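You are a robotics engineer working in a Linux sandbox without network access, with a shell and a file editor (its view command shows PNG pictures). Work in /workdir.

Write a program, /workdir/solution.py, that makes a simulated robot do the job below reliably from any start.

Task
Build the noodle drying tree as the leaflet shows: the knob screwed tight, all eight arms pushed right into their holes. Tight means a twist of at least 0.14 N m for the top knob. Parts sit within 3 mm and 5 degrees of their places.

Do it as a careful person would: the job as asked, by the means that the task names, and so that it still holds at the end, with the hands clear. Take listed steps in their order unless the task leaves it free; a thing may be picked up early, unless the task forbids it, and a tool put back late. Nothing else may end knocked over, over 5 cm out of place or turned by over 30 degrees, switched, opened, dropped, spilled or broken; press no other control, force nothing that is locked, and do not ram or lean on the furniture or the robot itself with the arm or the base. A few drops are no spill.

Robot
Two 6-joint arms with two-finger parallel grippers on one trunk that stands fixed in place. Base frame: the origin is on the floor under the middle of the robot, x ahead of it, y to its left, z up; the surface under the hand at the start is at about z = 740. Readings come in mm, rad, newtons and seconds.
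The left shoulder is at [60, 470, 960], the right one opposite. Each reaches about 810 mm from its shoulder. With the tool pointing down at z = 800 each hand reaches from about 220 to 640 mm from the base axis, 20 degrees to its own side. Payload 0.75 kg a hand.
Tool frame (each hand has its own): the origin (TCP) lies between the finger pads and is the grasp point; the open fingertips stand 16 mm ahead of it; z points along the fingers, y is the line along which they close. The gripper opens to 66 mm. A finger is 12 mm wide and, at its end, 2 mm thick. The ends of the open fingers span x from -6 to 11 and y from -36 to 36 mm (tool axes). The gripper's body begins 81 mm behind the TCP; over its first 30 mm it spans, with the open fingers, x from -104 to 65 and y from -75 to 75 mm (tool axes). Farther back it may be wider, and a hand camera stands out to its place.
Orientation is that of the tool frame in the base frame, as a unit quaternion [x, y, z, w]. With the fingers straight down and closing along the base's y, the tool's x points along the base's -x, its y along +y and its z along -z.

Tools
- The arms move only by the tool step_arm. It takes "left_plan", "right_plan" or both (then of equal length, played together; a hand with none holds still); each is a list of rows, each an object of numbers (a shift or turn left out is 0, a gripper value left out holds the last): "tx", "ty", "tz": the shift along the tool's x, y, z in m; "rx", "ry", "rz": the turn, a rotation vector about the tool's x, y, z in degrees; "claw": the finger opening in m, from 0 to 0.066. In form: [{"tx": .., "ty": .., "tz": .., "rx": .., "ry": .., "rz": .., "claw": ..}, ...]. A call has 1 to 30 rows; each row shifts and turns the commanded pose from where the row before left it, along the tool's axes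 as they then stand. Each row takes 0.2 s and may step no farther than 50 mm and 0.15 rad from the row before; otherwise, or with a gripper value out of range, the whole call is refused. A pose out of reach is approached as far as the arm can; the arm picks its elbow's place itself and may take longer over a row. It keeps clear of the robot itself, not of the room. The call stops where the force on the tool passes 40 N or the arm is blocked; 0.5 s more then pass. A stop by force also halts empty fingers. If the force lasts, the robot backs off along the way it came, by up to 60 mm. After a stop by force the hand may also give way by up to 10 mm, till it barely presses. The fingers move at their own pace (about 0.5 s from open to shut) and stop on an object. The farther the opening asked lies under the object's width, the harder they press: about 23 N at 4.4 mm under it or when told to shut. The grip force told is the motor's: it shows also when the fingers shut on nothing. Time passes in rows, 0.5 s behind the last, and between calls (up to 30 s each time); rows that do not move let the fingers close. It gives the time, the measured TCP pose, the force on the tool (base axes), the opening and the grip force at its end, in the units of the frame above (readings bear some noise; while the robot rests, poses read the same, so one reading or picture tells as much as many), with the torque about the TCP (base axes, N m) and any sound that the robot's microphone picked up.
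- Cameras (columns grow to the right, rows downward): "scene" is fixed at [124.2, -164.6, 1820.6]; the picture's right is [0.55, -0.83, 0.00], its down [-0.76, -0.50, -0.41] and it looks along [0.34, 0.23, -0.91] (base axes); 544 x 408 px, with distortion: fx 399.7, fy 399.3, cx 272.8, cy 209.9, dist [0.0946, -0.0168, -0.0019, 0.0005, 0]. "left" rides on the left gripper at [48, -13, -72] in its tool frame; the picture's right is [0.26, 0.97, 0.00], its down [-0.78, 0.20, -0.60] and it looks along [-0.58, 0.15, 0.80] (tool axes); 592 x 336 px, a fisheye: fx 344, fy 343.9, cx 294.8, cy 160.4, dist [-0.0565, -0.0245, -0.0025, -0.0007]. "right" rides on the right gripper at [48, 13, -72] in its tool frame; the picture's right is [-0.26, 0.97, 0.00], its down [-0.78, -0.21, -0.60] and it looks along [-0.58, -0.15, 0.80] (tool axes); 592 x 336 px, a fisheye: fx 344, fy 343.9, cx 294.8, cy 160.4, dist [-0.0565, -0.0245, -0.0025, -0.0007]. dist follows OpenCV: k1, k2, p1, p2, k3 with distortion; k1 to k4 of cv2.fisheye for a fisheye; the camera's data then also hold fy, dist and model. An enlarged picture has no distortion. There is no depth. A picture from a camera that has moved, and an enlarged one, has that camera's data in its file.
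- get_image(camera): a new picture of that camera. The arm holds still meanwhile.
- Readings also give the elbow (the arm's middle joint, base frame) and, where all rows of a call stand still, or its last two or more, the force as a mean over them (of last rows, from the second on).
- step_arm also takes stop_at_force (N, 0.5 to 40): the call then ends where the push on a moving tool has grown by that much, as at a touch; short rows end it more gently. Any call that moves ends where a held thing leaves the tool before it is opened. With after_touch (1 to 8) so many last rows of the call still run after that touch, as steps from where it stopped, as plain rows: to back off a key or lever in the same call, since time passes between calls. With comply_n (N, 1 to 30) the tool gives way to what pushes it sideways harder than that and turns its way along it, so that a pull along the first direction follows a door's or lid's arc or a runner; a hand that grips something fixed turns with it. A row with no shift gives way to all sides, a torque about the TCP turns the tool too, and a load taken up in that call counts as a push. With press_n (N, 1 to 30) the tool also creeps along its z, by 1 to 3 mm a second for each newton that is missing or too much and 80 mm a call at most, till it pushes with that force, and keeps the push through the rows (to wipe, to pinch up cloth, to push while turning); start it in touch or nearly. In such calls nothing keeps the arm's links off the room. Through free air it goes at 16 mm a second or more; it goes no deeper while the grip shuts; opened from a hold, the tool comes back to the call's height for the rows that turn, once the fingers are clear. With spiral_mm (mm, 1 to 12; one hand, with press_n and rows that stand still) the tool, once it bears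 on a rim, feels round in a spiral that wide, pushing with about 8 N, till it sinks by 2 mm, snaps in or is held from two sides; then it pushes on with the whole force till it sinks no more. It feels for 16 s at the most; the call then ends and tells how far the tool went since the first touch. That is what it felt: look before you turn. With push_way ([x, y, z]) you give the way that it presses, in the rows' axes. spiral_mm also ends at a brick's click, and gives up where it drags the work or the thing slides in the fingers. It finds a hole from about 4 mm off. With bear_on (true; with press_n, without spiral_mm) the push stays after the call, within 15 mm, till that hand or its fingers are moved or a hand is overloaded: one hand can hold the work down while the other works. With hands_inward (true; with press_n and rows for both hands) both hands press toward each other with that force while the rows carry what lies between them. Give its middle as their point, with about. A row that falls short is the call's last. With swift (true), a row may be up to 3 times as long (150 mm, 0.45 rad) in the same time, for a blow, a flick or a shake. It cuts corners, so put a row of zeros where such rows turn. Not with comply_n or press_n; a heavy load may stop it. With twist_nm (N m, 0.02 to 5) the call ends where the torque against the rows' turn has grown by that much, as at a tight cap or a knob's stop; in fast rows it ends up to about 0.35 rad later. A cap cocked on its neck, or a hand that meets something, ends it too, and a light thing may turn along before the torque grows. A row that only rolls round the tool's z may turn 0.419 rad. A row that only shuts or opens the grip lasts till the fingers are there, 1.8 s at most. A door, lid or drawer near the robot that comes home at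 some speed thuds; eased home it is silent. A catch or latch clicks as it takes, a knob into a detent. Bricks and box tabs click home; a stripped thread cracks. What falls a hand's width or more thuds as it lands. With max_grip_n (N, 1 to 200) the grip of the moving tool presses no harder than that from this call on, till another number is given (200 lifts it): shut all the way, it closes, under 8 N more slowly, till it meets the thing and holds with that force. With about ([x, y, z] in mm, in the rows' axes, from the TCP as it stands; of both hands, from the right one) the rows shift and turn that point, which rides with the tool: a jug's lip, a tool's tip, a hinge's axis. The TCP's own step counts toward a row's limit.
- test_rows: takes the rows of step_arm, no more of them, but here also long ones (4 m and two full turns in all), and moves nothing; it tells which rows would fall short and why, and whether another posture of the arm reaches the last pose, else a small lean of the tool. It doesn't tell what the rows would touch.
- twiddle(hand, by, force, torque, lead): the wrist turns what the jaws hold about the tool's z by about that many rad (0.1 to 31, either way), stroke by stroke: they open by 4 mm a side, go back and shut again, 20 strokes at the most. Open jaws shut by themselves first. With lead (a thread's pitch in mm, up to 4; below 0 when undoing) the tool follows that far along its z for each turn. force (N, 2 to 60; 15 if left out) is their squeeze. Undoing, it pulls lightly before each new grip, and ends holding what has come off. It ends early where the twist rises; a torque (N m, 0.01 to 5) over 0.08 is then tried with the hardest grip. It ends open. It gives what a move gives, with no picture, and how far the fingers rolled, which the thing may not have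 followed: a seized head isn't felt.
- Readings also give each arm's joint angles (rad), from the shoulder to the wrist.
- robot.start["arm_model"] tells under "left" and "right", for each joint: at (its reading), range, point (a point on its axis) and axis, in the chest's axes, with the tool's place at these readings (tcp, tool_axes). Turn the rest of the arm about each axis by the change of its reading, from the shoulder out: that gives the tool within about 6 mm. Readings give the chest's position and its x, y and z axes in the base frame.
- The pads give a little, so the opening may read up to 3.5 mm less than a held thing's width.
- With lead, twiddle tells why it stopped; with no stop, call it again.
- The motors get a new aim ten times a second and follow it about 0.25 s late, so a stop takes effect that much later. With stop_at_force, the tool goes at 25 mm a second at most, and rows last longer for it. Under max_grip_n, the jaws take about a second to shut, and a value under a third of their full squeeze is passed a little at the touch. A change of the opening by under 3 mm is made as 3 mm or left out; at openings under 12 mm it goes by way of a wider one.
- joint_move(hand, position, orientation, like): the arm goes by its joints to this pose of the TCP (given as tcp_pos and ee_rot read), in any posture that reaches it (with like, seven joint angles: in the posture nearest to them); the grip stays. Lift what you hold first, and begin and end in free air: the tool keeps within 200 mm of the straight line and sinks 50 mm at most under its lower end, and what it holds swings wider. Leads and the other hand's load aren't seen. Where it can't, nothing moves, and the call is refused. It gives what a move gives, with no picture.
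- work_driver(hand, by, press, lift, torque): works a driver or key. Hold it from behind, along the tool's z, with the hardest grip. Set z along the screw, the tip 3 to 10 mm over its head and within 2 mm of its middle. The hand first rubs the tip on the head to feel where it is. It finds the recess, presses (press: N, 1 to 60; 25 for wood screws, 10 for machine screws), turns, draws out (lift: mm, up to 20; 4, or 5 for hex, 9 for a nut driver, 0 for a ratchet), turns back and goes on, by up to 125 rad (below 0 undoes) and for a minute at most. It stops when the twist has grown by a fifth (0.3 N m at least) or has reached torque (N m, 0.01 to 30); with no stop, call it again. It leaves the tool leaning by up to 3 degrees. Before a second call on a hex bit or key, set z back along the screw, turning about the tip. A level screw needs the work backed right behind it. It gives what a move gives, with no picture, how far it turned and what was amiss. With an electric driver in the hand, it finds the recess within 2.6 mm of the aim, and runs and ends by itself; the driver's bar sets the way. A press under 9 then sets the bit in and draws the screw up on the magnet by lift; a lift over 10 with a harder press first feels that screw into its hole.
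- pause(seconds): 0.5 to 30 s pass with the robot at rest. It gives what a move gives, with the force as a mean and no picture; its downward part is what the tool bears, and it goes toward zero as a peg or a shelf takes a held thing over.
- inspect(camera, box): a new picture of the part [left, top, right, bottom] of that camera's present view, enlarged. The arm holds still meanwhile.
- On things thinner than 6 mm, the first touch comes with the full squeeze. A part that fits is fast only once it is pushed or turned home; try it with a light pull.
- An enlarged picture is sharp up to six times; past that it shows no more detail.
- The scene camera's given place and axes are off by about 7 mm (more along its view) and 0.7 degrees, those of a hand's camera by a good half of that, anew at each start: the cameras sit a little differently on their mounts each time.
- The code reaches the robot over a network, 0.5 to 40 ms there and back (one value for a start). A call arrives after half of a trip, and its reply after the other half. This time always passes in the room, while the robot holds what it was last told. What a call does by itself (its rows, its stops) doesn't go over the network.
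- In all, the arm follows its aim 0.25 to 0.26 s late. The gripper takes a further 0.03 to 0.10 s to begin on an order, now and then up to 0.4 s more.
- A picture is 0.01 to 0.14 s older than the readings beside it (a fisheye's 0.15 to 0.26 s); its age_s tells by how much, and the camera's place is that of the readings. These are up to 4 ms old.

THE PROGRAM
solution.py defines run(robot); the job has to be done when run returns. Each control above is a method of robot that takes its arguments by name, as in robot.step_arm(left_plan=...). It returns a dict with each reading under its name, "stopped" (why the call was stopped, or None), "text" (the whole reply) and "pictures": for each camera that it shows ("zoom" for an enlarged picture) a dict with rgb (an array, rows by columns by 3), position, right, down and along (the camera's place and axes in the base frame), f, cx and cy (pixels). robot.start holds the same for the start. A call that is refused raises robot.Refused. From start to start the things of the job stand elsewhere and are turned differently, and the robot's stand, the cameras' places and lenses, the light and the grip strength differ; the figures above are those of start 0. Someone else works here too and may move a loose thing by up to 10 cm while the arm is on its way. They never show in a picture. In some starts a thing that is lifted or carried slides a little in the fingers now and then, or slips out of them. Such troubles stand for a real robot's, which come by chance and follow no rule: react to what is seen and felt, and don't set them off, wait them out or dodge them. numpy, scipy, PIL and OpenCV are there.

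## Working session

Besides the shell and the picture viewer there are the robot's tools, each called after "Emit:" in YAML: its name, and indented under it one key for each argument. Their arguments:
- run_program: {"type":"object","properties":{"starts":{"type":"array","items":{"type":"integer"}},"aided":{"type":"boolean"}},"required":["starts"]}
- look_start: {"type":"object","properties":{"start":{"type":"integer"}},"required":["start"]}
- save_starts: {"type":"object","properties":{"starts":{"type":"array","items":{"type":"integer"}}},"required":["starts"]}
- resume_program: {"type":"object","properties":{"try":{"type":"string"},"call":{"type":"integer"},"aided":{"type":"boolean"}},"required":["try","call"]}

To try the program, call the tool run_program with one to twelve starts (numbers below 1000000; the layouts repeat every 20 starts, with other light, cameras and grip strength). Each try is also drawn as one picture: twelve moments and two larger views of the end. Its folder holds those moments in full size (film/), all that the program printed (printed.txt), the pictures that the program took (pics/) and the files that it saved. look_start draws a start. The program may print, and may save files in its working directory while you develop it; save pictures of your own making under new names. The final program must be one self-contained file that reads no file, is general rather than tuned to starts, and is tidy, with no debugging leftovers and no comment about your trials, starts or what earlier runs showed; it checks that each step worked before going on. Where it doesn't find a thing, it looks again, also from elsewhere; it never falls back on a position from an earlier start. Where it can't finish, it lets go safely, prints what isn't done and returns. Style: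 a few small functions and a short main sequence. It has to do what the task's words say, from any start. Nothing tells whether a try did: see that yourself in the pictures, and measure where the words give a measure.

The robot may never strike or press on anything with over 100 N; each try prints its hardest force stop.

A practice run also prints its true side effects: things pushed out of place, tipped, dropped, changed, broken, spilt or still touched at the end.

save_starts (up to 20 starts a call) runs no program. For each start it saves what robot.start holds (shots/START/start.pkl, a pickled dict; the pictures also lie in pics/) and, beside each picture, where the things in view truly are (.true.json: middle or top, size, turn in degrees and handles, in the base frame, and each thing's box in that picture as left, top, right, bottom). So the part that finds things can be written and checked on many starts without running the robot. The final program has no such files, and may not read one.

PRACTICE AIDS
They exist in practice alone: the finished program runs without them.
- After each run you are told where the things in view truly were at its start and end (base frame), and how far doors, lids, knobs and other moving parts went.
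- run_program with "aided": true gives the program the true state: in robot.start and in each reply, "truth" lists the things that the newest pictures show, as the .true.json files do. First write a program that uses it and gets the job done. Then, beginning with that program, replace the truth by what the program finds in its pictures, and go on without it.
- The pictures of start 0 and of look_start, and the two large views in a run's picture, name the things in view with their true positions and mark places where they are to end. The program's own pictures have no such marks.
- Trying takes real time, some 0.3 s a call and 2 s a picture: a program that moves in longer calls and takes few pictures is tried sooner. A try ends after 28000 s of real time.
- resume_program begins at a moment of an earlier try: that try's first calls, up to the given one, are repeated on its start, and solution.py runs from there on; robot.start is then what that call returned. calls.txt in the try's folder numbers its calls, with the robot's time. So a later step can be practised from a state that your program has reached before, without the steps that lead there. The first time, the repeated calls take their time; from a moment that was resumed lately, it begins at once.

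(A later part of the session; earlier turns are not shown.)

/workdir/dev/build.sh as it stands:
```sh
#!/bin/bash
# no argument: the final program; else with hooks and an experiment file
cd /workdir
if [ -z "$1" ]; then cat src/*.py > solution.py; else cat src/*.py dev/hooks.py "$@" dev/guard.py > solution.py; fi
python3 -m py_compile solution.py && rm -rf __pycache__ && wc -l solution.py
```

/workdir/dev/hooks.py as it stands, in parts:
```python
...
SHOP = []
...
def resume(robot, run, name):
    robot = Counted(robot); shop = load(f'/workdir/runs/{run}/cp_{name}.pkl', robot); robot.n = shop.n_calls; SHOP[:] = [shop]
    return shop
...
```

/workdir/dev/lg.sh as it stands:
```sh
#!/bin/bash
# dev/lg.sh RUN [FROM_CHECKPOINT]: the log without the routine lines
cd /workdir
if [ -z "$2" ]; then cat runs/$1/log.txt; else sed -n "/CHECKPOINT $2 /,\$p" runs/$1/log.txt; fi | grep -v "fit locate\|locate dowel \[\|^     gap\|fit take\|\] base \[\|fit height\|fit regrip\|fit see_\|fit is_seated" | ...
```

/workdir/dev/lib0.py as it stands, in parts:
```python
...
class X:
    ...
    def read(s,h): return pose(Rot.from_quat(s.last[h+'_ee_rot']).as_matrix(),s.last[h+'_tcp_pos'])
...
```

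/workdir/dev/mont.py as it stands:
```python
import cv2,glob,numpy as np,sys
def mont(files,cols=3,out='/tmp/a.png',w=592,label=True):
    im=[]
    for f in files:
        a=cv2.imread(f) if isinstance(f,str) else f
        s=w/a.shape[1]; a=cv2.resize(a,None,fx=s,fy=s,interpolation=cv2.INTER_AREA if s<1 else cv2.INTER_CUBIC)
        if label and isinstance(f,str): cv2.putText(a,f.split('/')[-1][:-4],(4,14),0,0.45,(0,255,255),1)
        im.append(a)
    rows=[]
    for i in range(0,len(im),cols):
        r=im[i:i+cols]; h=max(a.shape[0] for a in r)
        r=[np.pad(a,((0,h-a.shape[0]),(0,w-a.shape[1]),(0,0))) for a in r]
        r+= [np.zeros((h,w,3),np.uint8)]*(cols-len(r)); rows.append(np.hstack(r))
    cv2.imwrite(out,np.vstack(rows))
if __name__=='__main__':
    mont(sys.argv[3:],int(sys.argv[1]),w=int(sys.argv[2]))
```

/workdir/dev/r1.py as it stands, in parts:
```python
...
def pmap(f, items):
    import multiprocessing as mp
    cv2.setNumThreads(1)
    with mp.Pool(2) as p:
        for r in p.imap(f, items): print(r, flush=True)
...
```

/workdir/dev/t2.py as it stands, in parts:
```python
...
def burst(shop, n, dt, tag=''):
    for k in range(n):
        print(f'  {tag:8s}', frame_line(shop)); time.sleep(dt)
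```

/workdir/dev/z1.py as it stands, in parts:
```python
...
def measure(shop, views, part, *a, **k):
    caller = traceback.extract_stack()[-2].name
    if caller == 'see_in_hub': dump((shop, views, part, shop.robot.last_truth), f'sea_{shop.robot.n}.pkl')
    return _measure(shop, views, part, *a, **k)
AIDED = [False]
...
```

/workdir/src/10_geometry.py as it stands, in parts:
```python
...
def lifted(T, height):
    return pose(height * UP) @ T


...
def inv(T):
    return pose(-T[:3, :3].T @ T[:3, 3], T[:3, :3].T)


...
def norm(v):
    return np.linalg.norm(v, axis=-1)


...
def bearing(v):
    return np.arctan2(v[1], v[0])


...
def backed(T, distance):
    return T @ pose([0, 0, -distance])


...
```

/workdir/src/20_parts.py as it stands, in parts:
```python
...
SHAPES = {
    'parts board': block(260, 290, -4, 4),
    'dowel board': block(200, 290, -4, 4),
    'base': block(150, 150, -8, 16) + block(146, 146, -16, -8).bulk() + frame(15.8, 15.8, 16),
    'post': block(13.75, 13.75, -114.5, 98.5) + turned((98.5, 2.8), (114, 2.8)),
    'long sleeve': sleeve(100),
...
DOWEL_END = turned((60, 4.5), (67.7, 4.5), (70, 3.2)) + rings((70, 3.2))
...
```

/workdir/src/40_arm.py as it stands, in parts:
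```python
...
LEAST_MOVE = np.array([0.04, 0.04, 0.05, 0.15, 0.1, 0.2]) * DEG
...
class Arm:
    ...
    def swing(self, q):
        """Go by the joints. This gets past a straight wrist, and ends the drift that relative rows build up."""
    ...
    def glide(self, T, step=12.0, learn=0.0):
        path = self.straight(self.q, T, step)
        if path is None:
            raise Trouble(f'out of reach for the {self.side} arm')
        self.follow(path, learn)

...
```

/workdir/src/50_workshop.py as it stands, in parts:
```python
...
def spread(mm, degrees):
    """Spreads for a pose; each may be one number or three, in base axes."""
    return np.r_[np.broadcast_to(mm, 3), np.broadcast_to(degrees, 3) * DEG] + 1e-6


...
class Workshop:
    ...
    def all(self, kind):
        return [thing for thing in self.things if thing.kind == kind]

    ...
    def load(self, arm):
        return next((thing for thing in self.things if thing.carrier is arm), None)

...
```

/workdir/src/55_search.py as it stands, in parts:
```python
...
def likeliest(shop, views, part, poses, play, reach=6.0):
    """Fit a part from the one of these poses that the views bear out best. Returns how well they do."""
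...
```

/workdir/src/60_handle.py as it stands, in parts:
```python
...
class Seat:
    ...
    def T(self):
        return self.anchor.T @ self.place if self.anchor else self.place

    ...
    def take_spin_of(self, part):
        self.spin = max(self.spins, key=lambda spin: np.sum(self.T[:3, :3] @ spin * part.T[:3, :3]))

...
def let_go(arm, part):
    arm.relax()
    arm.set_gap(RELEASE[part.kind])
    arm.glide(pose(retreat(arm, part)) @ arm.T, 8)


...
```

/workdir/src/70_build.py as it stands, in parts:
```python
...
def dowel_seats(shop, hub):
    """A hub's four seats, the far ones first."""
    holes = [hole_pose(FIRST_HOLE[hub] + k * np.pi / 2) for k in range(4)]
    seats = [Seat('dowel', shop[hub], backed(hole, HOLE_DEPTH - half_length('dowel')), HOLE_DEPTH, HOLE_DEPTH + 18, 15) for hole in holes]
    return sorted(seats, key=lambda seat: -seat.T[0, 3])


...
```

```bash
cd /workdir; cat dev/lib.py; ls runs/065*/sea_* | wc -l; du -sh runs/065_start34; df -h . | tail -1; W=220 dev/lg.sh 065_start34 | tail -75
```

```text
import glob,sys,pickle,json,os
for _f in sorted(glob.glob('/workdir/src/*.py')): exec(compile(open(_f).read(),_f,'exec'))
sys.path.insert(0,'/workdir/dev')
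from mont import mont
np.set_printoptions(precision=2,suppress=True,linewidth=170)
def shot(n): return pickle.load(open(f'/workdir/shots/{n}/start.pkl','rb'))
def rect(v,x=(150,1000),y=(-700,750),z=740,res=3):
    X,Y=np.meshgrid(np.arange(x[1],x[0],-res),np.arange(y[1],y[0],-res),indexing='ij')
    p=v.pixels_of(np.stack([X,Y,0*X+z],-1)).astype(np.float32)
    im=cv2.remap(v.picture['rgb'][:,:,::-1].copy(),p,None,cv2.INTER_CUBIC)
    for a in range(200,x[1],100):
        for b in range(-700,y[1],100): cv2.circle(im,(int((y[1]-b)/res),int((x[1]-a)/res)),2 if (b==0 or a==500) else 1,(255,0,0),-1)
    return im
exec(compile(open('/workdir/dev/hooks.py').read(),'hooks','exec'))
201
297M	runs/065_start34
/dev/vda        252G   12G   70G  15% /
       fit sight base 0.81 d [-0.33  0.31  0.06] [ 0.   -0.    0.27] | dowel 0.87 d [ 1.19 -0.34 -0.63] [ 0.08  0.06 -0.16]
[1127 t1942 c99]   height 14.6 off [-0.84 -0.39] tilt [ 0.07 -0.28] TRUE h 13.1 dz 0.0 hub [390.0, 65.0, 948.0] y169.0 dowel y124.0 t16 
[1130 t1945 c99]   height 10.8 off [2.66 0.57] tilt [-0.36  0.78] TRUE h 6.5 dz -1.0 hub [390.0, 66.0, 948.0] y170.0 dowel y124.0 t15 
[1133 t1949 c100]   height 5.5 off [ 1.93 -0.38] tilt [-0.29  1.17] TRUE h 5.4 dz 0.0 hub [389.0, 71.0, 948.0] y170.0 dowel y124.0 t15 
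[1136 t1952 c100]   height -0.6 off [ 1.97 -1.03] tilt [-0.37  1.36] TRUE h 0.1 dz 0.0 hub [388.0, 72.0, 948.0] y170.0 dowel y124.0 t15 
[1152 t1981 c101] seated dowel True [3.64 0.22 0.59] TRUE h 0.1 dz -3.0 hub [390.0, 67.0, 948.0] y170.0 dowel y124.0 t18 ALL d-100:0.4 d-11:-0.6 d79:-0.6 d170:0.4 r-56:0.1 r34:-0.7
CHECKPOINT 15 at call 1152 t=1981 cpu=101
[1156 t1987 c103] take dowel right lean 70 h 35 open 25 at [ 511.66 -341.21  763.11]
[1172 t2016 c104] take dowel left lean 60 h 52 open 25 at [ 498.21    0.11 1026.82]
       fit sight base 0.69 d [ 0.88 -1.02 -0.28] [ 0.   -0.   -0.29] | dowel 0.83 d [ 0.38 -0.55 -1.05] [-0.16 -0.11  0.63]
[1212 t2083 c106]   press right lean 35 aside 0 strain 0.38
     pressed: before [0.49 0.13 2.35] after [0.84 1.15 1.26] F [11.8 18.1 10.2]
       fit steadying base 0.00 d [ 0. -0.  0.] [0. 0. 0.] | knob 0.32 d [ 0. -0.  0.] [ 0. -0.  0.]
[1229 t2109 c106]   height 17.1 off [2.18 2.58] tilt [0.18 0.08] TRUE h 15.4 dz -2.0 hub [390.0, 67.0, 948.0] y170.0 dowel y-55.0 t1 
[1232 t2112 c106]   height 14.3 off [-0.32 -0.61] tilt [0.2  0.32] TRUE h 13.7 dz 1.0 hub [391.0, 68.0, 948.0] y168.0 dowel y-55.0 t1 
[1235 t2115 c106]   height 6.6 off [-0.08 -0.29] tilt [0.23 0.34] TRUE h 5.7 dz 0.0 hub [391.0, 68.0, 948.0] y168.0 dowel y-56.0 t0 
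[1238 t2118 c106]   height 0.2 off [0.17 0.41] tilt [0.26 0.29] TRUE h -0.2 dz 0.0 hub [391.0, 67.0, 948.0] y169.0 dowel y-55.0 t0 
[1255 t2148 c108] seated dowel True [4.49 0.41 0.32] TRUE h 1.5 dz -3.0 hub [390.0, 67.0, 948.0] y169.0 dowel y-56.0 t3 ALL d-101:1.5 d-12:-0.2 d79:-0.4 d169:0.6 r-55:0.7 r33:0.4 r124:1.5
CHECKPOINT 16 at call 1255 t=2148 cpu=108
[1262 t2162 c108] take dowel right lean 75 h 17 open 25 at [ 506.47 -375.71  762.62]
       fit sight base 0.78 d [-0.87  0.3   0.49] [-0.    0.   -0.15] | dowel 0.88 d [ 0.63 -0.22 -0.04] [-0.14  0.2  -0.92]
[1292 t2212 c111]   press left lean 45 aside -30 strain 0.46
     pressed: before [-0.8   0.38  1.85] after [ 1.68 -1.89 -0.01] F [ 4.6 -3.4  9.9]
       fit steadying base 0.00 d [0. 0. 0.] [0. 0. 0.] | knob 0.35 d [-0.  0.  0.] [ 0. -0.  0.]
[1312 t2243 c111]   height 16.8 off [ 1.76 -1.07] tilt [0.89 0.38] TRUE h 17.0 dz 0.0 hub [393.0, 67.0, 948.0] y168.0 dowel y34.0 t16 
[1315 t2246 c112]   height 10.4 off [-0.23  0.46] tilt [0.28 0.15] TRUE h 9.5 dz 1.0 hub [390.0, 66.0, 948.0] y168.0 dowel y34.0 t16 
[1318 t2249 c112]   height 3.4 off [0.33 0.03] tilt [0.34 0.15] TRUE h 3.1 dz 1.0 hub [390.0, 66.0, 948.0] y168.0 dowel y34.0 t16 
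[1321 t2252 c112]   height -0.1 off [1.62 0.14] tilt [0.9  0.46] TRUE h -0.5 dz 0.0 hub [392.0, 68.0, 948.0] y168.0 dowel y34.0 t16 
[1339 t2283 c114] seated dowel True [3.47 0.49 0.31] TRUE h 0.1 dz -3.0 hub [390.0, 67.0, 948.0] y168.0 dowel y34.0 t18 ALL d-101:0.6 d-11:-0.4 d79:-0.4 d168:-0.2 r-146:0.1 r-56:0.9 r32:0.7 r124:0.9
CHECKPOINT 17 at call 1339 t=2283 cpu=114
[1347 t2294 c115] seated dowel True [3.36 1.18 0.27] TRUE h 0.1 dz -3.0 hub [390.0, 67.0, 948.0] y168.0 dowel y34.0 t18 ALL d-101:0.6 d-11:-0.4 d79:-0.4 d168:-0.2 r-146:0.1 r-56:0.9 r32:0.7 r124:0.9
CHECKPOINT 18 at call 1347 t=2294 cpu=115
[1355 t2306 c117] seated dowel True [ 4.98  1.23 -0.08] TRUE h 0.9 dz -3.0 hub [390.0, 67.0, 948.0] y168.0 dowel y-56.0 t3 ALL d-101:0.6 d-11:-0.4 d79:-0.4 d168:-0.2 r-146:0.1 r-56:0.9 r32:0.7 r124:0.9
CHECKPOINT 19 at call 1355 t=2306 cpu=117
[1367 t2329 c118] seated dowel False [3.91 1.34 2.04] TRUE h 0.9 dz -3.0 hub [390.0, 67.0, 948.0] y168.0 dowel y124.0 t18 ALL d-101:0.6 d-11:-0.4 d79:-0.4 d168:-0.2 r-146:0.1 r-56:0.9 r32:0.7 r124:0.9
[1367 t2329 c118] push home from 2.0
[1367 t2329 c118]   come up dowel right lean 45 h 43
       fit push_home base 0.66 d [-1.01 -1.28 -1.42] [ 0. -0.  0.] | dowel 0.67 d [-1.33 -1.21  0.  ] [-0.83 -0.57  0.13]
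[1373 t2341 c119]   press left lean 35 aside -0 strain 0.33
     pressed: before [0.06 0.41 2.25] after [ 0.67 -1.01  1.96] F [ 7.6 -9.3 11.1]
       fit steadying base 0.00 d [-0.  0.  0.] [ 0. -0.  0.] | knob 0.23 d [-0. -0. -0.] [-0. -0. -0.]
[1398 t2381 c119]   height 1.6 off [2.18 1.56] tilt [0.02 0.1 ] TRUE h 0.7 dz -2.0 hub [390.0, 65.0, 948.0] y169.0 dowel y125.0 t16 
[1401 t2385 c119]   height 1.0 off [1.68 0.62] tilt [-0.14  0.18] TRUE h -0.5 dz -1.0 hub [390.0, 65.0, 948.0] y169.0 dowel y124.0 t16 
Trying again: the dowel or the tree is not seen where it should be.
     at counted>mount>is_seated>see_in_hub>measure>measure
[1425 t2432 c122] sweep [434.    -3.35 740.  ]
Trying again: no hand can take the dowel.
     at counted>mount>fetch>pick>choose_hand
Trying again: no hand can take the dowel.
     at counted>mount>fetch>pick>choose_hand
Trying again: no hand can take the dowel.
     at counted>mount>fetch>pick>choose_hand
Trying again: no hand can take the dowel.
     at counted>mount>fetch>pick>choose_hand
Trying again: no hand can take the dowel.
     at counted>mount>fetch>pick>choose_hand
Trying again: no hand can take the dowel.
     at counted>mount>fetch>pick>choose_hand
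Trying again: no hand can take the dowel.
     at counted>mount>fetch>pick>choose_hand
Trying again: no hand can take the dowel.
     at counted>mount>fetch>pick>choose_hand
Trying again: no hand can take the dowel.
     at counted>mount>fetch>pick>choose_hand
Trying again: no hand can take the dowel.
     at counted>mount>fetch>pick>choose_hand
Trying again: no hand can take the dowel.
     at counted>mount>fetch>pick>choose_hand
Trying again: no hand can take the dowel.
     at counted>mount>fetch>pick>choose_hand
Trying again: no hand can take the dowel.
     at counted>mount>fetch>pick>choose_hand
Trying again: no hand can take the dowel.
     at counted>mount>fetch>pick>choose_hand
Stopped: it did not work out in many tries. Not done: last check of the arms.
```

```bash
cd /workdir; cat dev/t2.py; cat dev/guard.py; sed -n '1360,1425p' runs/065_start34/calls.txt; grep -n '^13[6-9][0-9]\|^14[01][0-9]' runs/065_start34/moves.txt | cut -c1-220
```

```text
def frame_line(shop):
    T = shop.robot._r.get_image(camera='scene').get('truth', []); g = {t['name']: t for t in T}
    hub = g.get('red hub'); out = []
    if not hub: return 'no hub'
    for t in T:
        if t['name'] == 'dowel arm' and t['centre'][2] > 915:
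            d = np.array(t['centre']) - hub['centre']
            out.append((round(bearing(d) / DEG), f"{round(bearing(d) / DEG):4d} h{norm(d[:2]) - 82:4.1f} z{t['centre'][2]:.0f} {t['foot_top_z'][0]:.0f}/{t['foot_top_z'][1]:.0f} t{t['tilt']}"))
    return ' | '.join(o for _, o in sorted(out)) + f" || hub {hub['centre']} {hub['foot_top_z'][0]:.0f}/{hub['foot_top_z'][1]:.0f} y{hub['yaw']:.0f} t{hub['tilt']}"
def burst(shop, n, dt, tag=''):
    for k in range(n):
        print(f'  {tag:8s}', frame_line(shop)); time.sleep(dt)
_run = run
def run(robot):
    try: _run(robot)
    except Exception:
        if SHOP: checkpoint(SHOP[0], 'crash')
        raise
1360 2300.5 s inspect
1361 2301.3 s joint_move
1362 2304.4 s step_arm
1363 2305.5 s pause
1364 2305.5 s inspect
1365 2306.8 s get_image
1366 2307.5 s joint_move
1367 2313.2 s step_arm
1368 2314.1 s joint_move
1369 2320.8 s step_arm
1370 2321.7 s step_arm
1371 2322.8 s step_arm
1372 2323.8 s pause
1373 2323.8 s inspect
1374 2324.7 s joint_move
1375 2328.4 s step_arm
1376 2329.4 s pause
1377 2329.4 s inspect
1378 2330.6 s get_image
1379 2332.4 s step_arm
1380 2333.2 s joint_move
1381 2339.7 s step_arm
1382 2340.4 s step_arm
1383 2341.4 s pause
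1384 2341.4 s inspect
1385 2342.9 s step_arm
1386 2343.7 s joint_move
1387 2350.2 s step_arm
1388 2351.1 s step_arm
1389 2352.6 s step_arm
1390 2354.1 s step_arm
1391 2356.4 s step_arm
1392 2357.9 s step_arm
1393 2359.4 s step_arm
1394 2361.5 s step_arm
1395 2362.5 s pause
1396 2362.5 s get_image
1397 2364.4 s step_arm
1398 2365.9 s step_arm
1399 2367.4 s step_arm
1400 2368.9 s step_arm
1401 2371.0 s step_arm
1402 2372.5 s step_arm
1403 2374.0 s step_arm
1404 2375.6 s step_arm
1405 2377.1 s step_arm
1406 2378.6 s step_arm
1407 2379.7 s step_arm
1408 2380.7 s pause
1409 2380.7 s get_image
1410 2383.8 s step_arm
1411 2384.8 s pause
1412 2384.8 s get_image
1413 2385.8 s step_arm
1414 2386.9 s step_arm
1415 2389.2 s step_arm
1416 2389.9 s joint_move
1417 2392.8 s step_arm
1418 2393.9 s joint_move
1419 2400.5 s step_arm
1420 2401.8 s step_arm
1421 2402.6 s joint_move
1422 2407.2 s step_arm
1423 2408.2 s step_arm
1424 2409.2 s pause
1425 2409.2 s inspect
671:1360 r see_in_hub>watch>travel len 557.7 miss [ 0.6 -1.8  4.6] 0.7 dq [ 0.18 -0.4  -0.3   0.09  0.06 -0.08] F [-15.1 -12.  -12.9] gap 35.7
672:1361 r set_gap 66 -> 65.7 moved [-1.  -0.6  1.4] F [-18.7 -15.1 -14.1]
673:1365 r see_in_hub>watch>travel len 150.5 miss [ 1.8  0.1 -0.5] 0.4 dq [-0.07  0.31 -0.41  0.48  0.01 -0.19] F [11.6  6.7  0.4] gap 65.7
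674:1368 r set_gap 25 -> 25.2 moved [-0.8 -1.2 -0.4] F [ 2.8  2.6 -3.3]
675:1371 r push_home>come_up>travel len 168.9 miss [ 1.2 -0.2  3.1] 0.7 dq [-0.04  0.21 -1.26  0.41  0.39 -0.43] F [-11.9  -5.9  -2.7] gap 25.2
676:1374 l set_gap 0 -> 0.0 moved [ 0.  -0.1 -0.1] F [4.6 1.4 3.1]
677:1377 l __enter__>steadying>travel len 581.0 miss [-1.9  1.4  1.3] 0.2 dq [ 0.13 -0.51  0.48 -0.24 -0.05  0.09] F [-3.3  3.4 -2. ] gap 0.0
678:1378 l __enter__>steadying>settle len 6.4 miss [-0.1 -0.5  1.3] 0.1 dq [ 0.02 -0.03 -0.16  0.09  0.1   0.03] F [ 4.5 -6.6  4.2] gap 0.0
679:1379 l __enter__>steadying>settle len 1.4 miss [-0.2 -0.2  0.2] 0.1 dq [ 0.01  0.01 -0.07  0.07  0.09  0.04] F [ 4.2 -5.8  3.3] gap 0.0
680:1380 l __enter__>steadying>glide len 14.3 miss [-0.2 -0.6 -0.3] 0.3 dq [ 0.08 -0.07  0.29 -0.09 -0.52  0.19] F [ 1.7 -1.2  5.2] gap 0.0
681:1381 l __enter__>steadying>settle len 3.7 miss [0.9 0.2 1.1] 0.2 dq [-0.09 -0.   -0.18  0.01  0.1  -0.21] F [ 3.9 -5.7  4. ] gap 0.0
682:1382 l __enter__>steadying>settle len 1.2 miss [ 0.4  0.  -0.4] 0.1 dq [ 0.01  0.06 -0.02 -0.16 -0.03  0.06] F [ 2.4 -1.5  0.7] gap 0.0
683:1386 r push_home>close_on>glide len 30.9 miss [ 1.5  0.8 -1.6] 0.4 dq [-0.07  0.42 -0.68  0.33 -0.09 -0.19] F [30.3 17.2  1.6] gap 25.2
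684:1387 r push_home>close_on>settle len 2.2 miss [0.4 0.2 8.2] 0.8 dq [-0.08 -0.07 -1.61  0.26  0.83 -0.62] F [-26.  -14.6  -3. ] gap 25.2
685:1388 r push_home>close_on>settle len 7.9 miss [1.2 0.3 0. ] 0.4 dq [-0.01  0.04 -0.19  0.19 -0.21  0.14] F [16.5 10.3  4. ] gap 25.2
686:1389 r push_home>close_on>settle len 1.1 miss [ 1.3 -0.1  2.8] 0.6 dq [ 0.   -0.29 -0.14  0.32 -0.21 -0.12] F [-6.2 -3.3 -2.1] gap 25.2
687:1390 r push_home>close_on>glide len 25.8 miss [ 0.6  0.2 -0.6] 0.4 dq [-0.08  0.14 -0.33  0.38 -0.   -0.09] F [28.2 16.8  1. ] gap 25.2
688:1391 r push_home>close_on>settle len 2.8 miss [0.  0.4 1.7] 0.3 dq [-0.1  -0.08 -0.32  0.3   0.1  -0.45] F [-5.4 -4.6 -0.2] gap 25.2
689:1392 r push_home>close_on>settle len 1.7 miss [ 0.5 -0.3 -1. ] 0.4 dq [ 0.05 -0.08  0.33  0.01 -0.27 -0.12] F [-18.6 -10.8  -5.4] gap 25.2
690:1393 r push_home>close_on>settle len 1.1 miss [ 1.2  0.5 -0.6] 0.3 dq [-0.02  0.23 -0.41  0.17 -0.09 -0.05] F [16.9 10.8  2.5] gap 25.2
691:1394 r push_home>close_on>settle len 1.4 miss [-0.3 -0.4 -1.1] 0.1 dq [-0.01 -0.19  0.51  0.13 -0.24  0.28] F [-13.   -8.5  -4. ] gap 25.2
692:1395 r push_home>close_on>settle len 1.1 miss [-0.5  0.2  0.3] 0.1 dq [-0.04 -0.01 -0.03 -0.01  0.08 -0.03] F [ 2.6  2.  -0.2] gap 25.2
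693:1396 r set_gap 0 -> 7.8 moved [0.1 0.  0.1] F [ 1.6  2.2 -0.5]
694:1399 r insert>push_in>glide len 6.2 miss [ 1.9 -2.  -1.2] 0.3 dq [ 0.2   0.23 -0.34  0.3   0.25  0.08] F [21.1 12.5 -0.3] gap 7.8
695:1403 r set_gap 36 -> 35.7 moved [0.3 0.1 0.6] F [-15.7  -9.1  -5.5]
696:1404 r insert>let_go>glide len 45.0 miss [ 0.7 -1.3 -2.6] 0.3 dq [0.12 0.18 0.08 0.15 0.06 0.09] F [-27.1 -13.9  -5.1] gap 35.7
697:1406 l __exit__>steadying>glide len 25.0 miss [-0.3 -0.4 -2.6] 0.2 dq [ 0.03  0.19  0.16  0.11 -0.15 -0.02] F [ 0.  -0.2 -6.2] gap 0.0
698:1409 l is_seated>park>travel len 582.7 miss [ 1.2 -0.2 -0.2] 0.5 dq [ 0.3   0.43 -0.33 -0.13  0.29  0.11] F [4.5 2.7 1. ] gap 0.0
699:1411 r see_in_hub>watch>travel len 176.0 miss [ 0.8 -1.   1.8] 0.4 dq [ 0.08  0.12 -0.66  0.13  0.36 -0.35] F [-3.2 -3.  -9.6] gap 35.7
700:1412 r set_gap 66 -> 65.7 moved [-0.1 -0.1  0.4] F [10.4  7.   2.4]
701:1416 r see_in_hub>watch>travel len 148.7 miss [ 1.9 -0.5 -1.6] 0.3 dq [ 0.09  0.35 -0.2   0.25 -0.09  0.19] F [12.9  7.   3.6] gap 65.7
```

```bash
cd /workdir; W=220 dev/lg.sh 065_start33 | grep -v 'Trying again: no hand\|at counted>mount>fetch' | tail -50;  grep -n '^15[6-9][0-9]\|^16[01][0-9]' runs/065_start33/moves.txt | cut -c1-220
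```

```text
[1431 t2454 c122] take dowel right lean 60 h 27 open 25 at [ 409.48 -375.76  762.29]
       fit sight base 0.79 d [ 0.12 -2.13  0.33] [-0.    0.    0.27] | dowel 0.85 d [-0.78 -0.7  -0.27] [-0.26 -0.31  0.5 ]
[1460 t2505 c125]   press left lean 35 aside -0 strain 0.32
     pressed: before [0.57 0.32 2.13] after [ 2.03 -1.69  0.13] F [  7.6 -10.7  11.2]
       fit steadying base 0.00 d [ 0. -0.  0.] [-0.  0. -0.] | knob 0.43 d [-0.  0.  0.] [ 0. -0.  0.]
[1477 t2530 c125]   height 15.7 off [ 0.09 -1.  ] tilt [ 0.13 -0.1 ] TRUE h 15.7 dz 0.0 hub [358.0, 45.0, 948.0] y-87.0 dowel y137.0 t91 
[1480 t2533 c125]   height 12.7 off [-0.55 -0.19] tilt [ 0.18 -0.18] TRUE h 14.3 dz 1.0 hub [359.0, 44.0, 948.0] y-86.0 dowel y138.0 t90 
[1483 t2537 c126]   height 6.7 off [-0.4  -0.06] tilt [ 0.26 -0.19] TRUE h 7.3 dz 1.0 hub [358.0, 45.0, 948.0] y-85.0 dowel y138.0 t90 
[1486 t2540 c126]   height 0.1 off [-0.37 -0.74] tilt [ 0.29 -0.24] TRUE h 1.6 dz 1.0 hub [359.0, 45.0, 948.0] y-86.0 dowel y139.0 t91 
[1503 t2572 c128] seated dowel False [ 4.21 -0.58  2.27] TRUE h 1.6 dz -3.0 hub [358.0, 45.0, 948.0] y-86.0 dowel y139.0 t90 ALL d-177:0.1 d-85:-0.7 d4:0.2 d94:0.2 r-130:0.3 r-42:0.1 r48:1.5 r139:1.6
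[1503 t2572 c128] push home from 2.3
[1503 t2572 c128]   come up dowel left lean 60 h 35
       fit push_home base 0.82 d [0.36 1.2  0.3 ] [-0.  0. -0.] | dowel 0.76 d [0.01 0.82 0.63] [0.15 0.2  0.28]
[1508 t2580 c129]   press right lean 35 aside 15 strain 0.35
     pressed: before [-0.15  0.73  0.21] after [0.03 1.29 0.03] F [ 9.7 11.8 10.6]
       fit steadying base 0.00 d [-0. -0.  0.] [-0.  0. -0.] | knob 0.55 d [ 0. -0.  0.] [ 0.  0. -0.]
[1529 t2614 c129]   height 2.0 off [ 3.59 -0.62] tilt [ 0.05 -0.32] TRUE h 0.9 dz -3.0 hub [358.0, 46.0, 948.0] y-87.0 dowel y139.0 t90 
[1532 t2619 c129]   height 0.4 off [ 0.88 -0.35] tilt [ 0.4 -0.5] TRUE h -0.5 dz 0.0 hub [359.0, 45.0, 948.0] y-86.0 dowel y139.0 t90 
[1549 t2648 c131] seated dowel True [3.59 0.2  0.67] TRUE h -0.4 dz -3.0 hub [358.0, 46.0, 948.0] y-86.0 dowel y139.0 t91 ALL d-177:0.2 d-85:0.3 d3:0.2 d94:-0.8 r-130:1.1 r-42:0.9 r48:1.5 r139:-0.4
CHECKPOINT 17 at call 1549 t=2648 cpu=131
[1557 t2659 c133] seated dowel True [3.57 0.24 0.71] TRUE h -0.4 dz -3.0 hub [358.0, 46.0, 948.0] y-86.0 dowel y139.0 t91 ALL d-177:0.2 d-85:0.3 d3:0.2 d94:-0.8 r-130:1.1 r-42:0.9 r48:1.5 r139:-0.4
CHECKPOINT 18 at call 1557 t=2659 cpu=133
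[1569 t2684 c134] seated dowel True [3.68 1.77 1.06] TRUE h 1.1 dz -3.0 hub [358.0, 46.0, 948.0] y-86.0 dowel y-129.0 t3 ALL d-177:0.2 d-85:0.3 d3:0.2 d94:-0.8 r-130:1.1 r-42:0.9 r48:1.5 r139:-0.4
CHECKPOINT 19 at call 1569 t=2684 cpu=134
[1579 t2705 c136] seated dowel False [ 3.75 -1.29  3.49] TRUE h 1.5 dz -4.0 hub [358.0, 46.0, 948.0] y-86.0 dowel y-133.0 t36 ALL d-177:0.2 d-85:0.3 d3:0.2 d94:-0.8 r-130:1.1 r-42:0.9 r48:1.5 r139:-0.4
[1579 t2705 c136] push home from 3.5
[1579 t2705 c136]   come up dowel left lean 60 h 42
       fit push_home base 0.55 d [-1.25  1.08  0.15] [-0.  0.  0.] | dowel 0.86 d [-0.97  0.73  0.26] [ 0.03 -0.06 -0.42]
[1584 t2716 c137]   press right lean 35 aside -0 strain 0.34
     pressed: before [-0.06 -0.62  1.08] after [0.72 0.63 0.49] F [ 7.4 12.  10.1]
       fit steadying base 0.00 d [ 0. -0.  0.] [-0.  0.  0.] | knob 0.34 d [0. 0. 0.] [-0.  0. -0.]
[1605 t2750 c137]   height 2.5 off [ 3.14 -1.54] tilt [ 0.12 -0.07] TRUE h 2.2 dz -3.0 hub [358.0, 47.0, 948.0] y-87.0 dowel y-133.0 t35 
[1608 t2755 c137]   height 0.4 off [ 1.08 -0.87] tilt [-0.01 -0.13] TRUE h 0.1 dz -1.0 hub [358.0, 47.0, 948.0] y-87.0 dowel y-132.0 t35 
[1625 t2785 c139] seated dowel False [6.4  1.57 8.4 ] TRUE h 6.6 dz -6.0 hub [358.0, 46.0, 948.0] y-86.0 dowel y-130.0 t36 ALL d-177:0.2 d-86:0.2 d4:-0.8 d95:-0.7 r49:6.6
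[1625 t2785 c139] push home from 8.4
[1625 t2785 c139]   come up dowel left lean 60 h 42
       fit push_home base 0.56 d [-0.88  0.73 -1.88] [0. 0. 0.] | dowel 0.76 d [-0.64  0.65 -1.33] [ 0.28 -0.27 -0.35]
[1630 t2796 c140]   press right lean 35 aside -0 strain 0.34
     pressed: before [0.35 0.03 2.78] after [0.18 0.9  2.52] F [ 8.3 13.6 10.1]
       fit steadying base 0.00 d [0. 0. 0.] [ 0. -0.  0.] | knob 0.29 d [0. 0. 0.] [-0. -0. -0.]
[1650 t2828 c140]   height 8.2 off [5.79 1.14] tilt [ 0.04 -0.24] TRUE h 6.7 dz -6.0 hub [358.0, 46.0, 948.0] y-86.0 dowel y-130.0 t37 
[1653 t2834 c140]   height 2.8 off [-0.4   0.38] tilt [-0.02 -0.23] TRUE h 1.0 dz 0.0 hub [358.0, 46.0, 948.0] y-85.0 dowel y-132.0 t37 
[1656 t2837 c141]   height 1.2 off [0.78 0.25] tilt [-0.12 -0.27] TRUE h 0.2 dz -1.0 hub [357.0, 46.0, 948.0] y-86.0 dowel y-131.0 t36 
[1659 t2840 c141]   height 1.0 off [0.84 0.13] tilt [-0.08 -0.15] TRUE h -1.2 dz -1.0 hub [357.0, 46.0, 948.0] y-86.0 dowel y-131.0 t36 
[1676 t2871 c142] seated dowel True [ 3.11 -0.25  0.6 ] TRUE h 0.2 dz -3.0 hub [357.0, 46.0, 948.0] y-86.0 dowel y-131.0 t36 ALL d-177:0.2 d-86:-0.8 d4:-0.8 d95:0.3 r49:0.2
CHECKPOINT 20 at call 1676 t=2871 cpu=142
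Trying again: the dowel or the tree is not seen where it should be.
     at counted>mount>is_seated>see_in_hub>measure>measure
[1694 t2910 c144] sweep [422.06  -8.5  740.  ]
Stopped: it did not work out in many tries. Not done: last check of the arms.
772:1562 r see_in_hub>watch>travel len 548.8 miss [ 1.2 -0.8  1.6] 0.6 dq [ 0.09 -0.13 -0.24  0.29 -0.01 -0.18] F [7.1 6.7 7.5] gap 0.0
773:1563 r set_gap 66 -> 65.6 moved [-0.5  0.4 -0.1] F [4.7 4.9 5.8]
774:1567 r see_in_hub>watch>travel len 150.4 miss [ 2.2 -0.1 -1.7] 0.5 dq [ 0.03  0.51 -0.3   0.4   0.05 -0.25] F [10.   6.2  4.5] gap 65.6
775:1571 r is_seated>park>travel len 420.6 miss [ 0.3  0.3 -0.7] 0.4 dq [-0.24  0.23 -0.07  0.18  0.16 -0.39] F [ 4.5 -5.1  0.2] gap 65.6
776:1573 l see_in_hub>watch>travel len 497.6 miss [-0.5  2.1  1.9] 0.5 dq [-0.19 -0.82  0.92 -0.15 -0.49 -0.41] F [-4.6  3.8 -3.9] gap 65.9
777:1577 l see_in_hub>watch>travel len 146.0 miss [ 1.8  0.1 -0.9] 0.3 dq [-0.03  0.44 -0.35 -0.21  0.09  0.02] F [11.4 -4.8  3.9] gap 65.9
778:1580 l set_gap 25 -> 25.4 moved [-0.3  0.3 -0.3] F [ 9.  -4.2  3.4]
779:1582 l push_home>come_up>travel len 173.9 miss [ 0.6 -0.2  2.5] 0.6 dq [ 0.06 -0.14 -0.35 -0.2   0.06 -0.11] F [-1.8  1.   0.8] gap 25.4
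780:1585 r set_gap 0 -> 0.0 moved [-0.2 -0.3  0.1] F [ 1.4 -1.9 -1.3]
781:1588 r __enter__>steadying>travel len 682.6 miss [ 0.6 -1.6  1.9] 0.3 dq [ 0.15 -0.39  0.33 -0.07 -0.14  0.32] F [-0.7 -2.9 -1.8] gap 0.0
782:1589 r __enter__>steadying>settle len 7.1 miss [-0.2 -0.4 -2.3] 0.2 dq [-0.01 -0.09  0.58  0.03 -0.51  0.18] F [5.6 8.4 4.5] gap 0.0
783:1590 r __enter__>steadying>settle len 2.3 miss [-0.6 -0.6 -1.3] 0.4 dq [ 0.01  0.05  0.04 -0.09  0.26  0.21] F [-3.7 -7.2 -5.8] gap 0.0
784:1591 r __enter__>steadying>glide len 12.7 miss [ 0.7 -1.2  0.9] 0.2 dq [ 0.11 -0.19  0.15  0.02 -0.   -0.07] F [2.1 3.  5.1] gap 0.0
785:1592 r __enter__>steadying>settle len 5.1 miss [-0.4  0.7  3.2] 0.2 dq [-0.14  0.03 -0.66  0.29  0.64 -0.21] F [5.5 7.2 4.6] gap 0.0
786:1593 r __enter__>steadying>settle len 3.3 miss [ 0.  -0.5 -0.9] 0.2 dq [ 0.11 -0.03  0.19 -0.32 -0.08  0.24] F [5.5 9.9 4.3] gap 0.0
787:1597 l push_home>close_on>glide len 31.4 miss [ 0.3 -0.1  1.8] 0.4 dq [ 0.1  -0.16 -0.19 -0.29  0.02  0.21] F [ 17.7 -10.    2. ] gap 25.4
788:1598 l push_home>close_on>settle len 1.8 miss [1.3 0.3 0.4] 0.4 dq [ 0.01 -0.01 -0.21 -0.32 -0.1   0.23] F [13.2 -6.5  3.8] gap 25.4
789:1599 l push_home>close_on>settle len 1.0 miss [0.3 0.5 0. ] 0.1 dq [-0.07  0.11 -0.18  0.01  0.2  -0.02] F [-1.4  0.5 -2.2] gap 25.4
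790:1600 l push_home>close_on>glide len 24.0 miss [ 0.1 -1.1 -1.4] 0.1 dq [ 0.09  0.26 -0.16  0.05 -0.05 -0.06] F [ 5.7 -1.7  5.1] gap 25.4
791:1601 l push_home>close_on>settle len 1.4 miss [ 0.3  0.6 -0.6] 0.3 dq [-0.01 -0.14  0.27 -0.22 -0.3  -0.16] F [ 7.4 -2.7  0.8] gap 25.4
792:1602 l push_home>close_on>settle len 0.9 miss [ 0.4  0.4 -0.3] 0.3 dq [ 0.04  0.02 -0.07 -0.28 -0.01 -0.04] F [ 0.9 -0.9 -0.7] gap 25.4
793:1603 l set_gap 0 -> 7.8 moved [ 0.1 -0.1  0.2] F [ 1.6 -0.8 -0.1]
794:1606 l insert>push_in>glide len 7.7 miss [ 1.9  1.  -0.9] 0.2 dq [-0.15  0.23 -0.29 -0.17  0.04 -0.11] F [ 19.9 -10.5   1.3] gap 7.8
795:1610 l set_gap 36 -> 35.9 moved [ 0.5 -0.2  1. ] F [-13.1   6.9  -4.6]
796:1611 l insert>let_go>glide len 45.0 miss [ 0.5 -0.8 -0.7] 0.3 dq [ 0.09  0.35 -0.49 -0.09  0.22  0.38] F [-19.5   9.5  -6.5] gap 35.9
797:1613 r __exit__>steadying>glide len 25.0 miss [ 0.3  0.1 -3.2] 0.4 dq [-0.05  0.22  0.16  0.27 -0.14 -0.38] F [-0.5  0.3 -6.3] gap 0.0
798:1616 r is_seated>park>travel len 683.3 miss [ 1.1 -1.6 -1.5] 0.4 dq [ 0.14  0.68 -0.25 -0.03 -0.03  0.17] F [ 5.8 -3.3 -1.3] gap 0.0
799:1618 l see_in_hub>watch>travel len 167.2 miss [0.9 0.7 0.5] 0.4 dq [-0.05 -0.08 -0.07 -0.31 -0.09 -0.08] F [-1.3  1.7 -7.8] gap 35.9
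800:1619 l set_gap 66 -> 65.9 moved [-1.2  0.1  2.4] F [ 2.8 -1.9 -2.9]
```

```bash
cd /workdir; cat > dev/sea.py <<'EOF'
# offline evaluation of the measurement of a seated dowel
exec(open('/workdir/dev/r1.py').read())
import time
FILES = sorted(glob.glob('/workdir/runs/065*/sea_*.pkl'))
def setup(f):
    shop, views, dowel, truth = load(f); SHOP[:] = [shop]
    hub = dowel.carrier
    seat = min(dowel_seats(shop, hub.kind), key=lambda s: norm(s.T[:3, 3] - dowel.at)); seat.take_spin_of(dowel)
    h = [t for t in truth if t['name'] == hub.kind]
    ds = [t for t in truth if t['name'] == 'dowel arm' and norm(np.array(t['centre']) - dowel.at) < 25]
    true = norm((np.array(ds[0]['centre']) - h[0]['centre'])[:2]) - 82 if h and ds else np.nan
    return shop, views, dowel, seat, true
def finish(shop, views, dowel, seat, play=1):
    dowel.shape = DOWEL_END
    s = likeliest(shop, views, dowel, [backed(dowel.T, -height) for height in range(-2, 13, 2)], spread(play, 0), 3)
    dowel.shape = SHAPES['dowel']
    return s
def v0(shop, views, dowel, seat):
    measure(shop, views, dowel, spread(0.5, [2, 2, 3]), spread([2, 2, 0.5], [0, 0, 1]), views, 0.5); finish(shop, views, dowel, seat)
def v1(shop, views, dowel, seat):
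    measure(shop, views, dowel, spread(0.2, [0.5, 0.5, 2]), spread([2, 2, 1.5], [0, 0, 1]), views, 0.2); finish(shop, views, dowel, seat)
def v2(shop, views, dowel, seat):
    measure(shop, views, dowel, spread(0.5, [2, 2, 3]), spread([2, 2, 2], [0, 0, 1]), [], 0.5); finish(shop, views, dowel, seat)
def v3(shop, views, dowel, seat):
    measure(shop, views, dowel, spread(0.5, [2, 2, 3]), spread([2, 2, 0.5], [0, 0, 1]), views, 0.5); finish(shop, views[:1], dowel, seat, 0.5)
def v4(shop, views, dowel, seat):
    measure(shop, views, dowel, spread(0.5, [2, 2, 3]), spread([2, 2, 0.5], [0, 0, 1]), views, 0.5); finish(shop, views[1:], dowel, seat, 0.5)
def v5(shop, views, dowel, seat):
    measure(shop, views, dowel, spread(0.2, [0.5, 0.5, 2]), spread([2, 2, 1.5], [0, 0, 1]), views, 0.2); finish(shop, views, dowel, seat)
    measure(shop, views, dowel, spread(0.2, [0.5, 0.5, 2]), spread([2, 2, 1.5], [0, 0, 1]), views, 0.2); finish(shop, views, dowel, seat, 0.5)
def one(job):
    f, names = job; out = {}
    for name in names:
        shop, views, dowel, seat, true = setup(f)
        try: globals()[name](shop, views, dowel, seat); out[name] = (inv(seat.T) @ dowel.T)[:3, 3].tolist()
        except Trouble: out[name] = [np.nan] * 3
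    return json.dumps(dict(f=f.split('runs/')[1], hub=seat.anchor.kind, side=views[0].arm.side, true=true, az=float(np.degrees(bearing(seat.T[:3, 2]))), **out))
if __name__ == '__main__':
    if os.environ.get('MORE'): exec(open(os.environ['MORE']).read())
    pmap(one, [(f, sys.argv[1:]) for f in FILES[::int(os.environ.get('EVERY', 1))]])
EOF
time EVERY=50 python3 dev/sea.py v0 v1
cat > dev/t8.py <<'EOF'

def restore_leads(shop, run, upto):
    L = []
    with open(f'/workdir/runs/{run}/leads.pkl', 'rb') as fh:
        try:
            while True: L.append(pickle.load(fh))
        except EOFError: pass
    for arm in shop.left, shop.right:
        mine = [l for l in L if l['side'] == arm.side and l['n'] <= upto]
        k = max(i for i, l in enumerate(mine) if l['names'][-1] == 'travel')
        arm.extra_lead = np.zeros((2, 6))
        for l in mine[k:]:
            path = l['path']; moving = np.abs(path - l['q0']).max(0) > LEAST_MOVE
            ways = moving * np.sign(path[-1] - (path[-2] if len(path) > 1 else l['q0']))
            arm.extra_lead += l['learn'] * np.array([ways < 0, ways > 0]) * np.clip(path[-1] - l['q'], -0.01, 0.01)
        arm.command = mine[-1]['command']
def run(robot):
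    shop = resume(robot, '065_start34', 'c1355'); AIDED[0] = True
    shop.left.readings.update({k: v for k, v in robot.start.items() if k.startswith(('left_', 'right_', 'time'))})
    shop.robot.n = 1401
    restore_leads(shop, '065_start34', 1401)
    seats = dowel_seats(shop, 'red hub')
    dowel = min(shop.all('dowel'), key=lambda d: norm(d.at - shop.right.T[:3, 3]))
    seat = min(seats, key=lambda s: norm(s.T[:3, 3] - dowel.at)); seat.take_spin_of(dowel)
    env = dict(globals(), shop=shop, seats=seats, dowel=dowel, seat=seat, L=shop.left, R=shop.right)
    exec(open('/workdir/dev/variant.py').read(), env)
EOF
cat > dev/variant.py <<'EOF'
let_go(R, dowel)
L.swing(L.q)
L.glide(lifted(L.T, 25), 3)
burst(shop, 14, 0.4, 'lifted')
EOF
echo > /tmp/res.py; dev/build.sh dev/z1.py /tmp/res.py dev/t2.py dev/t8.py
```

```text
{"f": "065_start21/sea_1017.pkl", "hub": "dark hub", "side": "left", "true": -0.3850503890371755, "az": -172.74380331772235, "v0": [2.7734509577493327, 0.4482252359866479, 0.23874016617969573], "v1": [3.074511364144996, 0.5745064681449108, 0.27376975919452207]}
{"f": "065_start32/sea_1109.pkl", "hub": "red hub", "side": "left", "true": -0.5874702518095205, "az": -28.03247116492549, "v0": [3.8289593312656507, -0.06521726202973355, 0.8162079798817672], "v1": [3.8855832315324506, 0.22275559951151536, 0.7033304744822431]}
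{"f": "065_start34/sea_748.pkl", "hub": "dark hub", "side": "left", "true": -0.2564987292567764, "az": -14.968162738059686, "v0": [2.701315343909073, -0.4745423528253525, -0.1396330711774567], "v1": [2.9004850987712416, -0.29958967161920214, -0.07537209575775705]}
{"f": "065_start37/sea_803.pkl", "hub": "dark hub", "side": "left", "true": 1.150466023949619, "az": 2.6554871687074786, "v0": [3.7587263477666966, 0.5497065744263097, 1.2447695076463106], "v1": [3.8882580385165966, 0.23932646861460682, 1.2718552502793727]}
{"f": "065_start43/sea_987.pkl", "hub": "dark hub", "side": "left", "true": -0.21369307763065137, "az": 168.16373049344242, "v0": [3.442431577065122, -0.251703691671338, 0.8096189104632572], "v1": [3.5784879896746133, -0.7239077240443521, 0.8558921518823865]}
2307 solution.py
real	0m10.193s
user	0m18.376s
sys	0m0.602s
```

```bash
cd /workdir; (OMP_NUM_THREADS=1 nohup python3 dev/sea.py v0 v1 v2 v3 v4 v5 > /tmp/sea1.txt 2>&1 &)
```

```text
(no output)
```

Emit:
resume_program:
  try: "065_start34"
  call: 1412
  aided: true

```text
start 34: the program ran to its end; ended at 2398 s after 19 calls; force stops 0; side effects: none; picture: runs/066_start34/film.png
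truly, at the start (base frame, mm): weighted tree base middle [507.0, 22.0, 756.0], turned -16.0 degrees; square post middle [481.0, 436.0, 765.0], turned -91.0 degrees; long sleeve middle [496.0, 314.0, 798.0], turned -80.0 degrees; dark hub middle [332.0, 354.0, 758.0], turned 69.0 degrees; short sleeve middle [753.0, 333.0, 760.0], turned -6.0 degrees; red hub middle [357.0, 205.0, 760.0], turned 73.0 degrees; thick washer middle [512.0, 381.0, 752.0], turned -81.0 degrees; dowel arm middle [542.0, -134.0, 762.0], turned -8.0 degrees; dowel arm middle [537.0, -168.0, 762.0], turned -8.0 degrees; dowel arm middle [531.0, -203.0, 762.0], turned -8.0 degrees; dowel arm middle [526.0, -237.0, 762.0], turned -8.0 degrees; dowel arm middle [521.0, -272.0, 762.0], turned -8.0 degrees; dowel arm middle [516.0, -307.0, 762.0], turned -8.0 degrees; dowel arm middle [511.0, -341.0, 762.0], turned -8.0 degrees; dowel arm middle [506.0, -376.0, 762.0], turned -8.0 degrees; top knob middle [508.0, 202.0, 762.0], turned -142.0 degrees
truly, at the end (base frame, mm): weighted tree base middle [390.0, 66.0, 756.0], turned -12.0 degrees; long sleeve middle [390.0, 66.0, 822.0], turned 163.0 degrees; dark hub middle [390.0, 66.0, 884.0], turned -102.0 degrees; short sleeve middle [390.0, 66.0, 916.0], turned -124.0 degrees; red hub middle [390.0, 66.0, 948.0], turned 169.0 degrees; thick washer middle [390.0, 65.0, 964.0], turned -176.0 degrees; dowel arm middle [470.0, 49.0, 881.0], turned 168.0 degrees; dowel arm middle [407.0, 146.0, 881.0], turned 78.0 degrees; dowel arm middle [373.0, -15.0, 881.0], turned 79.0 degrees; dowel arm middle [310.0, 84.0, 881.0], turned -13.0 degrees; dowel arm middle [460.0, 113.0, 944.0], turned 33.0 degrees; dowel arm middle [437.0, -4.0, 944.0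], turned 123.0 degrees; dowel arm middle [340.0, 136.0, 944.0], turned -53.0 degrees; dowel arm middle [322.0, 17.0, 945.0], turned 36.0 degrees; top knob middle [390.0, 66.0, 984.0], turned -167.0 degrees; dowel board middle [524.0, -253.0, 751.0], turned -99.0 degrees
```

```bash
cd /workdir; cat runs/066_start34/log.txt; tail -22 runs/066_start34/calls.txt; wc -l /tmp/sea1.txt; pgrep -af sea.py
```

```text
  lifted   -144 h 1.8 z945 935/954 t18 |  -56 h 2.3 z944 935/954 t18 |   34 h 2.3 z944 934/955 t55 |  126 h 4.0 z944 935/953 t4 || hub [390.0, 66.0, 948.0] 936/960 y169 t0
  lifted   -144 h 1.8 z945 935/954 t18 |  -56 h 2.3 z944 935/954 t18 |   34 h 2.3 z944 934/955 t55 |  126 h 4.0 z944 935/953 t4 || hub [390.0, 66.0, 948.0] 936/960 y169 t0
  lifted   -144 h 1.8 z945 935/954 t18 |  -56 h 2.3 z944 935/954 t18 |   34 h 2.3 z944 934/955 t55 |  126 h 4.0 z944 935/953 t4 || hub [390.0, 66.0, 948.0] 936/960 y169 t0
  lifted   -144 h 1.8 z945 935/954 t18 |  -56 h 2.3 z944 935/954 t18 |   34 h 2.3 z944 934/955 t55 |  126 h 4.0 z944 935/953 t4 || hub [390.0, 66.0, 948.0] 936/960 y169 t0
  lifted   -144 h 1.8 z945 935/954 t18 |  -56 h 2.3 z944 935/954 t18 |   34 h 2.3 z944 934/955 t55 |  126 h 4.0 z944 935/953 t4 || hub [390.0, 66.0, 948.0] 936/960 y169 t0
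  lifted   -144 h 1.8 z945 935/954 t18 |  -56 h 2.3 z944 935/954 t18 |   34 h 2.3 z944 934/955 t55 |  126 h 4.0 z944 935/953 t4 || hub [390.0, 66.0, 948.0] 936/960 y169 t0
  lifted   -144 h 1.8 z945 935/954 t18 |  -56 h 2.3 z944 935/954 t18 |   34 h 2.3 z944 934/955 t55 |  126 h 4.0 z944 935/953 t4 || hub [390.0, 66.0, 948.0] 936/960 y169 t0
  lifted   -144 h 1.8 z945 935/954 t18 |  -56 h 2.3 z944 935/954 t18 |   34 h 2.3 z944 934/955 t55 |  126 h 4.0 z944 935/953 t4 || hub [390.0, 66.0, 948.0] 936/960 y169 t0
  lifted   -144 h 1.8 z945 935/954 t18 |  -56 h 2.3 z944 935/954 t18 |   34 h 2.3 z944 934/955 t55 |  126 h 4.0 z944 935/953 t4 || hub [390.0, 66.0, 948.0] 936/960 y169 t0
  lifted   -144 h 1.8 z945 935/954 t18 |  -56 h 2.3 z944 935/954 t18 |   34 h 2.3 z944 934/955 t55 |  126 h 4.0 z944 935/953 t4 || hub [390.0, 66.0, 948.0] 936/960 y169 t0
  lifted   -144 h 1.8 z945 935/954 t18 |  -56 h 2.3 z944 935/954 t18 |   34 h 2.3 z944 934/955 t55 |  126 h 4.0 z944 935/953 t4 || hub [390.0, 66.0, 948.0] 936/960 y169 t0
  lifted   -144 h 1.8 z945 935/954 t18 |  -56 h 2.3 z944 935/954 t18 |   34 h 2.3 z944 934/955 t55 |  126 h 4.0 z944 935/953 t4 || hub [390.0, 66.0, 948.0] 936/960 y169 t0
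  lifted   -144 h 1.8 z945 935/954 t18 |  -56 h 2.3 z944 935/954 t18 |   34 h 2.3 z944 934/955 t55 |  126 h 4.0 z944 935/953 t4 || hub [390.0, 66.0, 948.0] 936/960 y169 t0
  lifted   -144 h 1.8 z945 935/954 t18 |  -56 h 2.3 z944 935/954 t18 |   34 h 2.3 z944 934/955 t55 |  126 h 4.0 z944 935/953 t4 || hub [390.0, 66.0, 948.0] 936/960 y169 t0
1410 2383.8 s step_arm
1411 2384.8 s pause
1412 2384.8 s get_image
1413 2385.5 s step_arm
1414 2386.6 s step_arm
1415 2388.9 s step_arm
1416 2389.6 s joint_move
1417 2392.6 s step_arm
1418 2392.6 s get_image
1419 2393.0 s get_image
1420 2393.4 s get_image
1421 2393.8 s get_image
1422 2394.2 s get_image
1423 2394.6 s get_image
1424 2395.0 s get_image
1425 2395.4 s get_image
1426 2395.8 s get_image
1427 2396.3 s get_image
1428 2396.7 s get_image
1429 2397.1 s get_image
1430 2397.5 s get_image
1431 2397.9 s get_image
201 /tmp/sea1.txt
```

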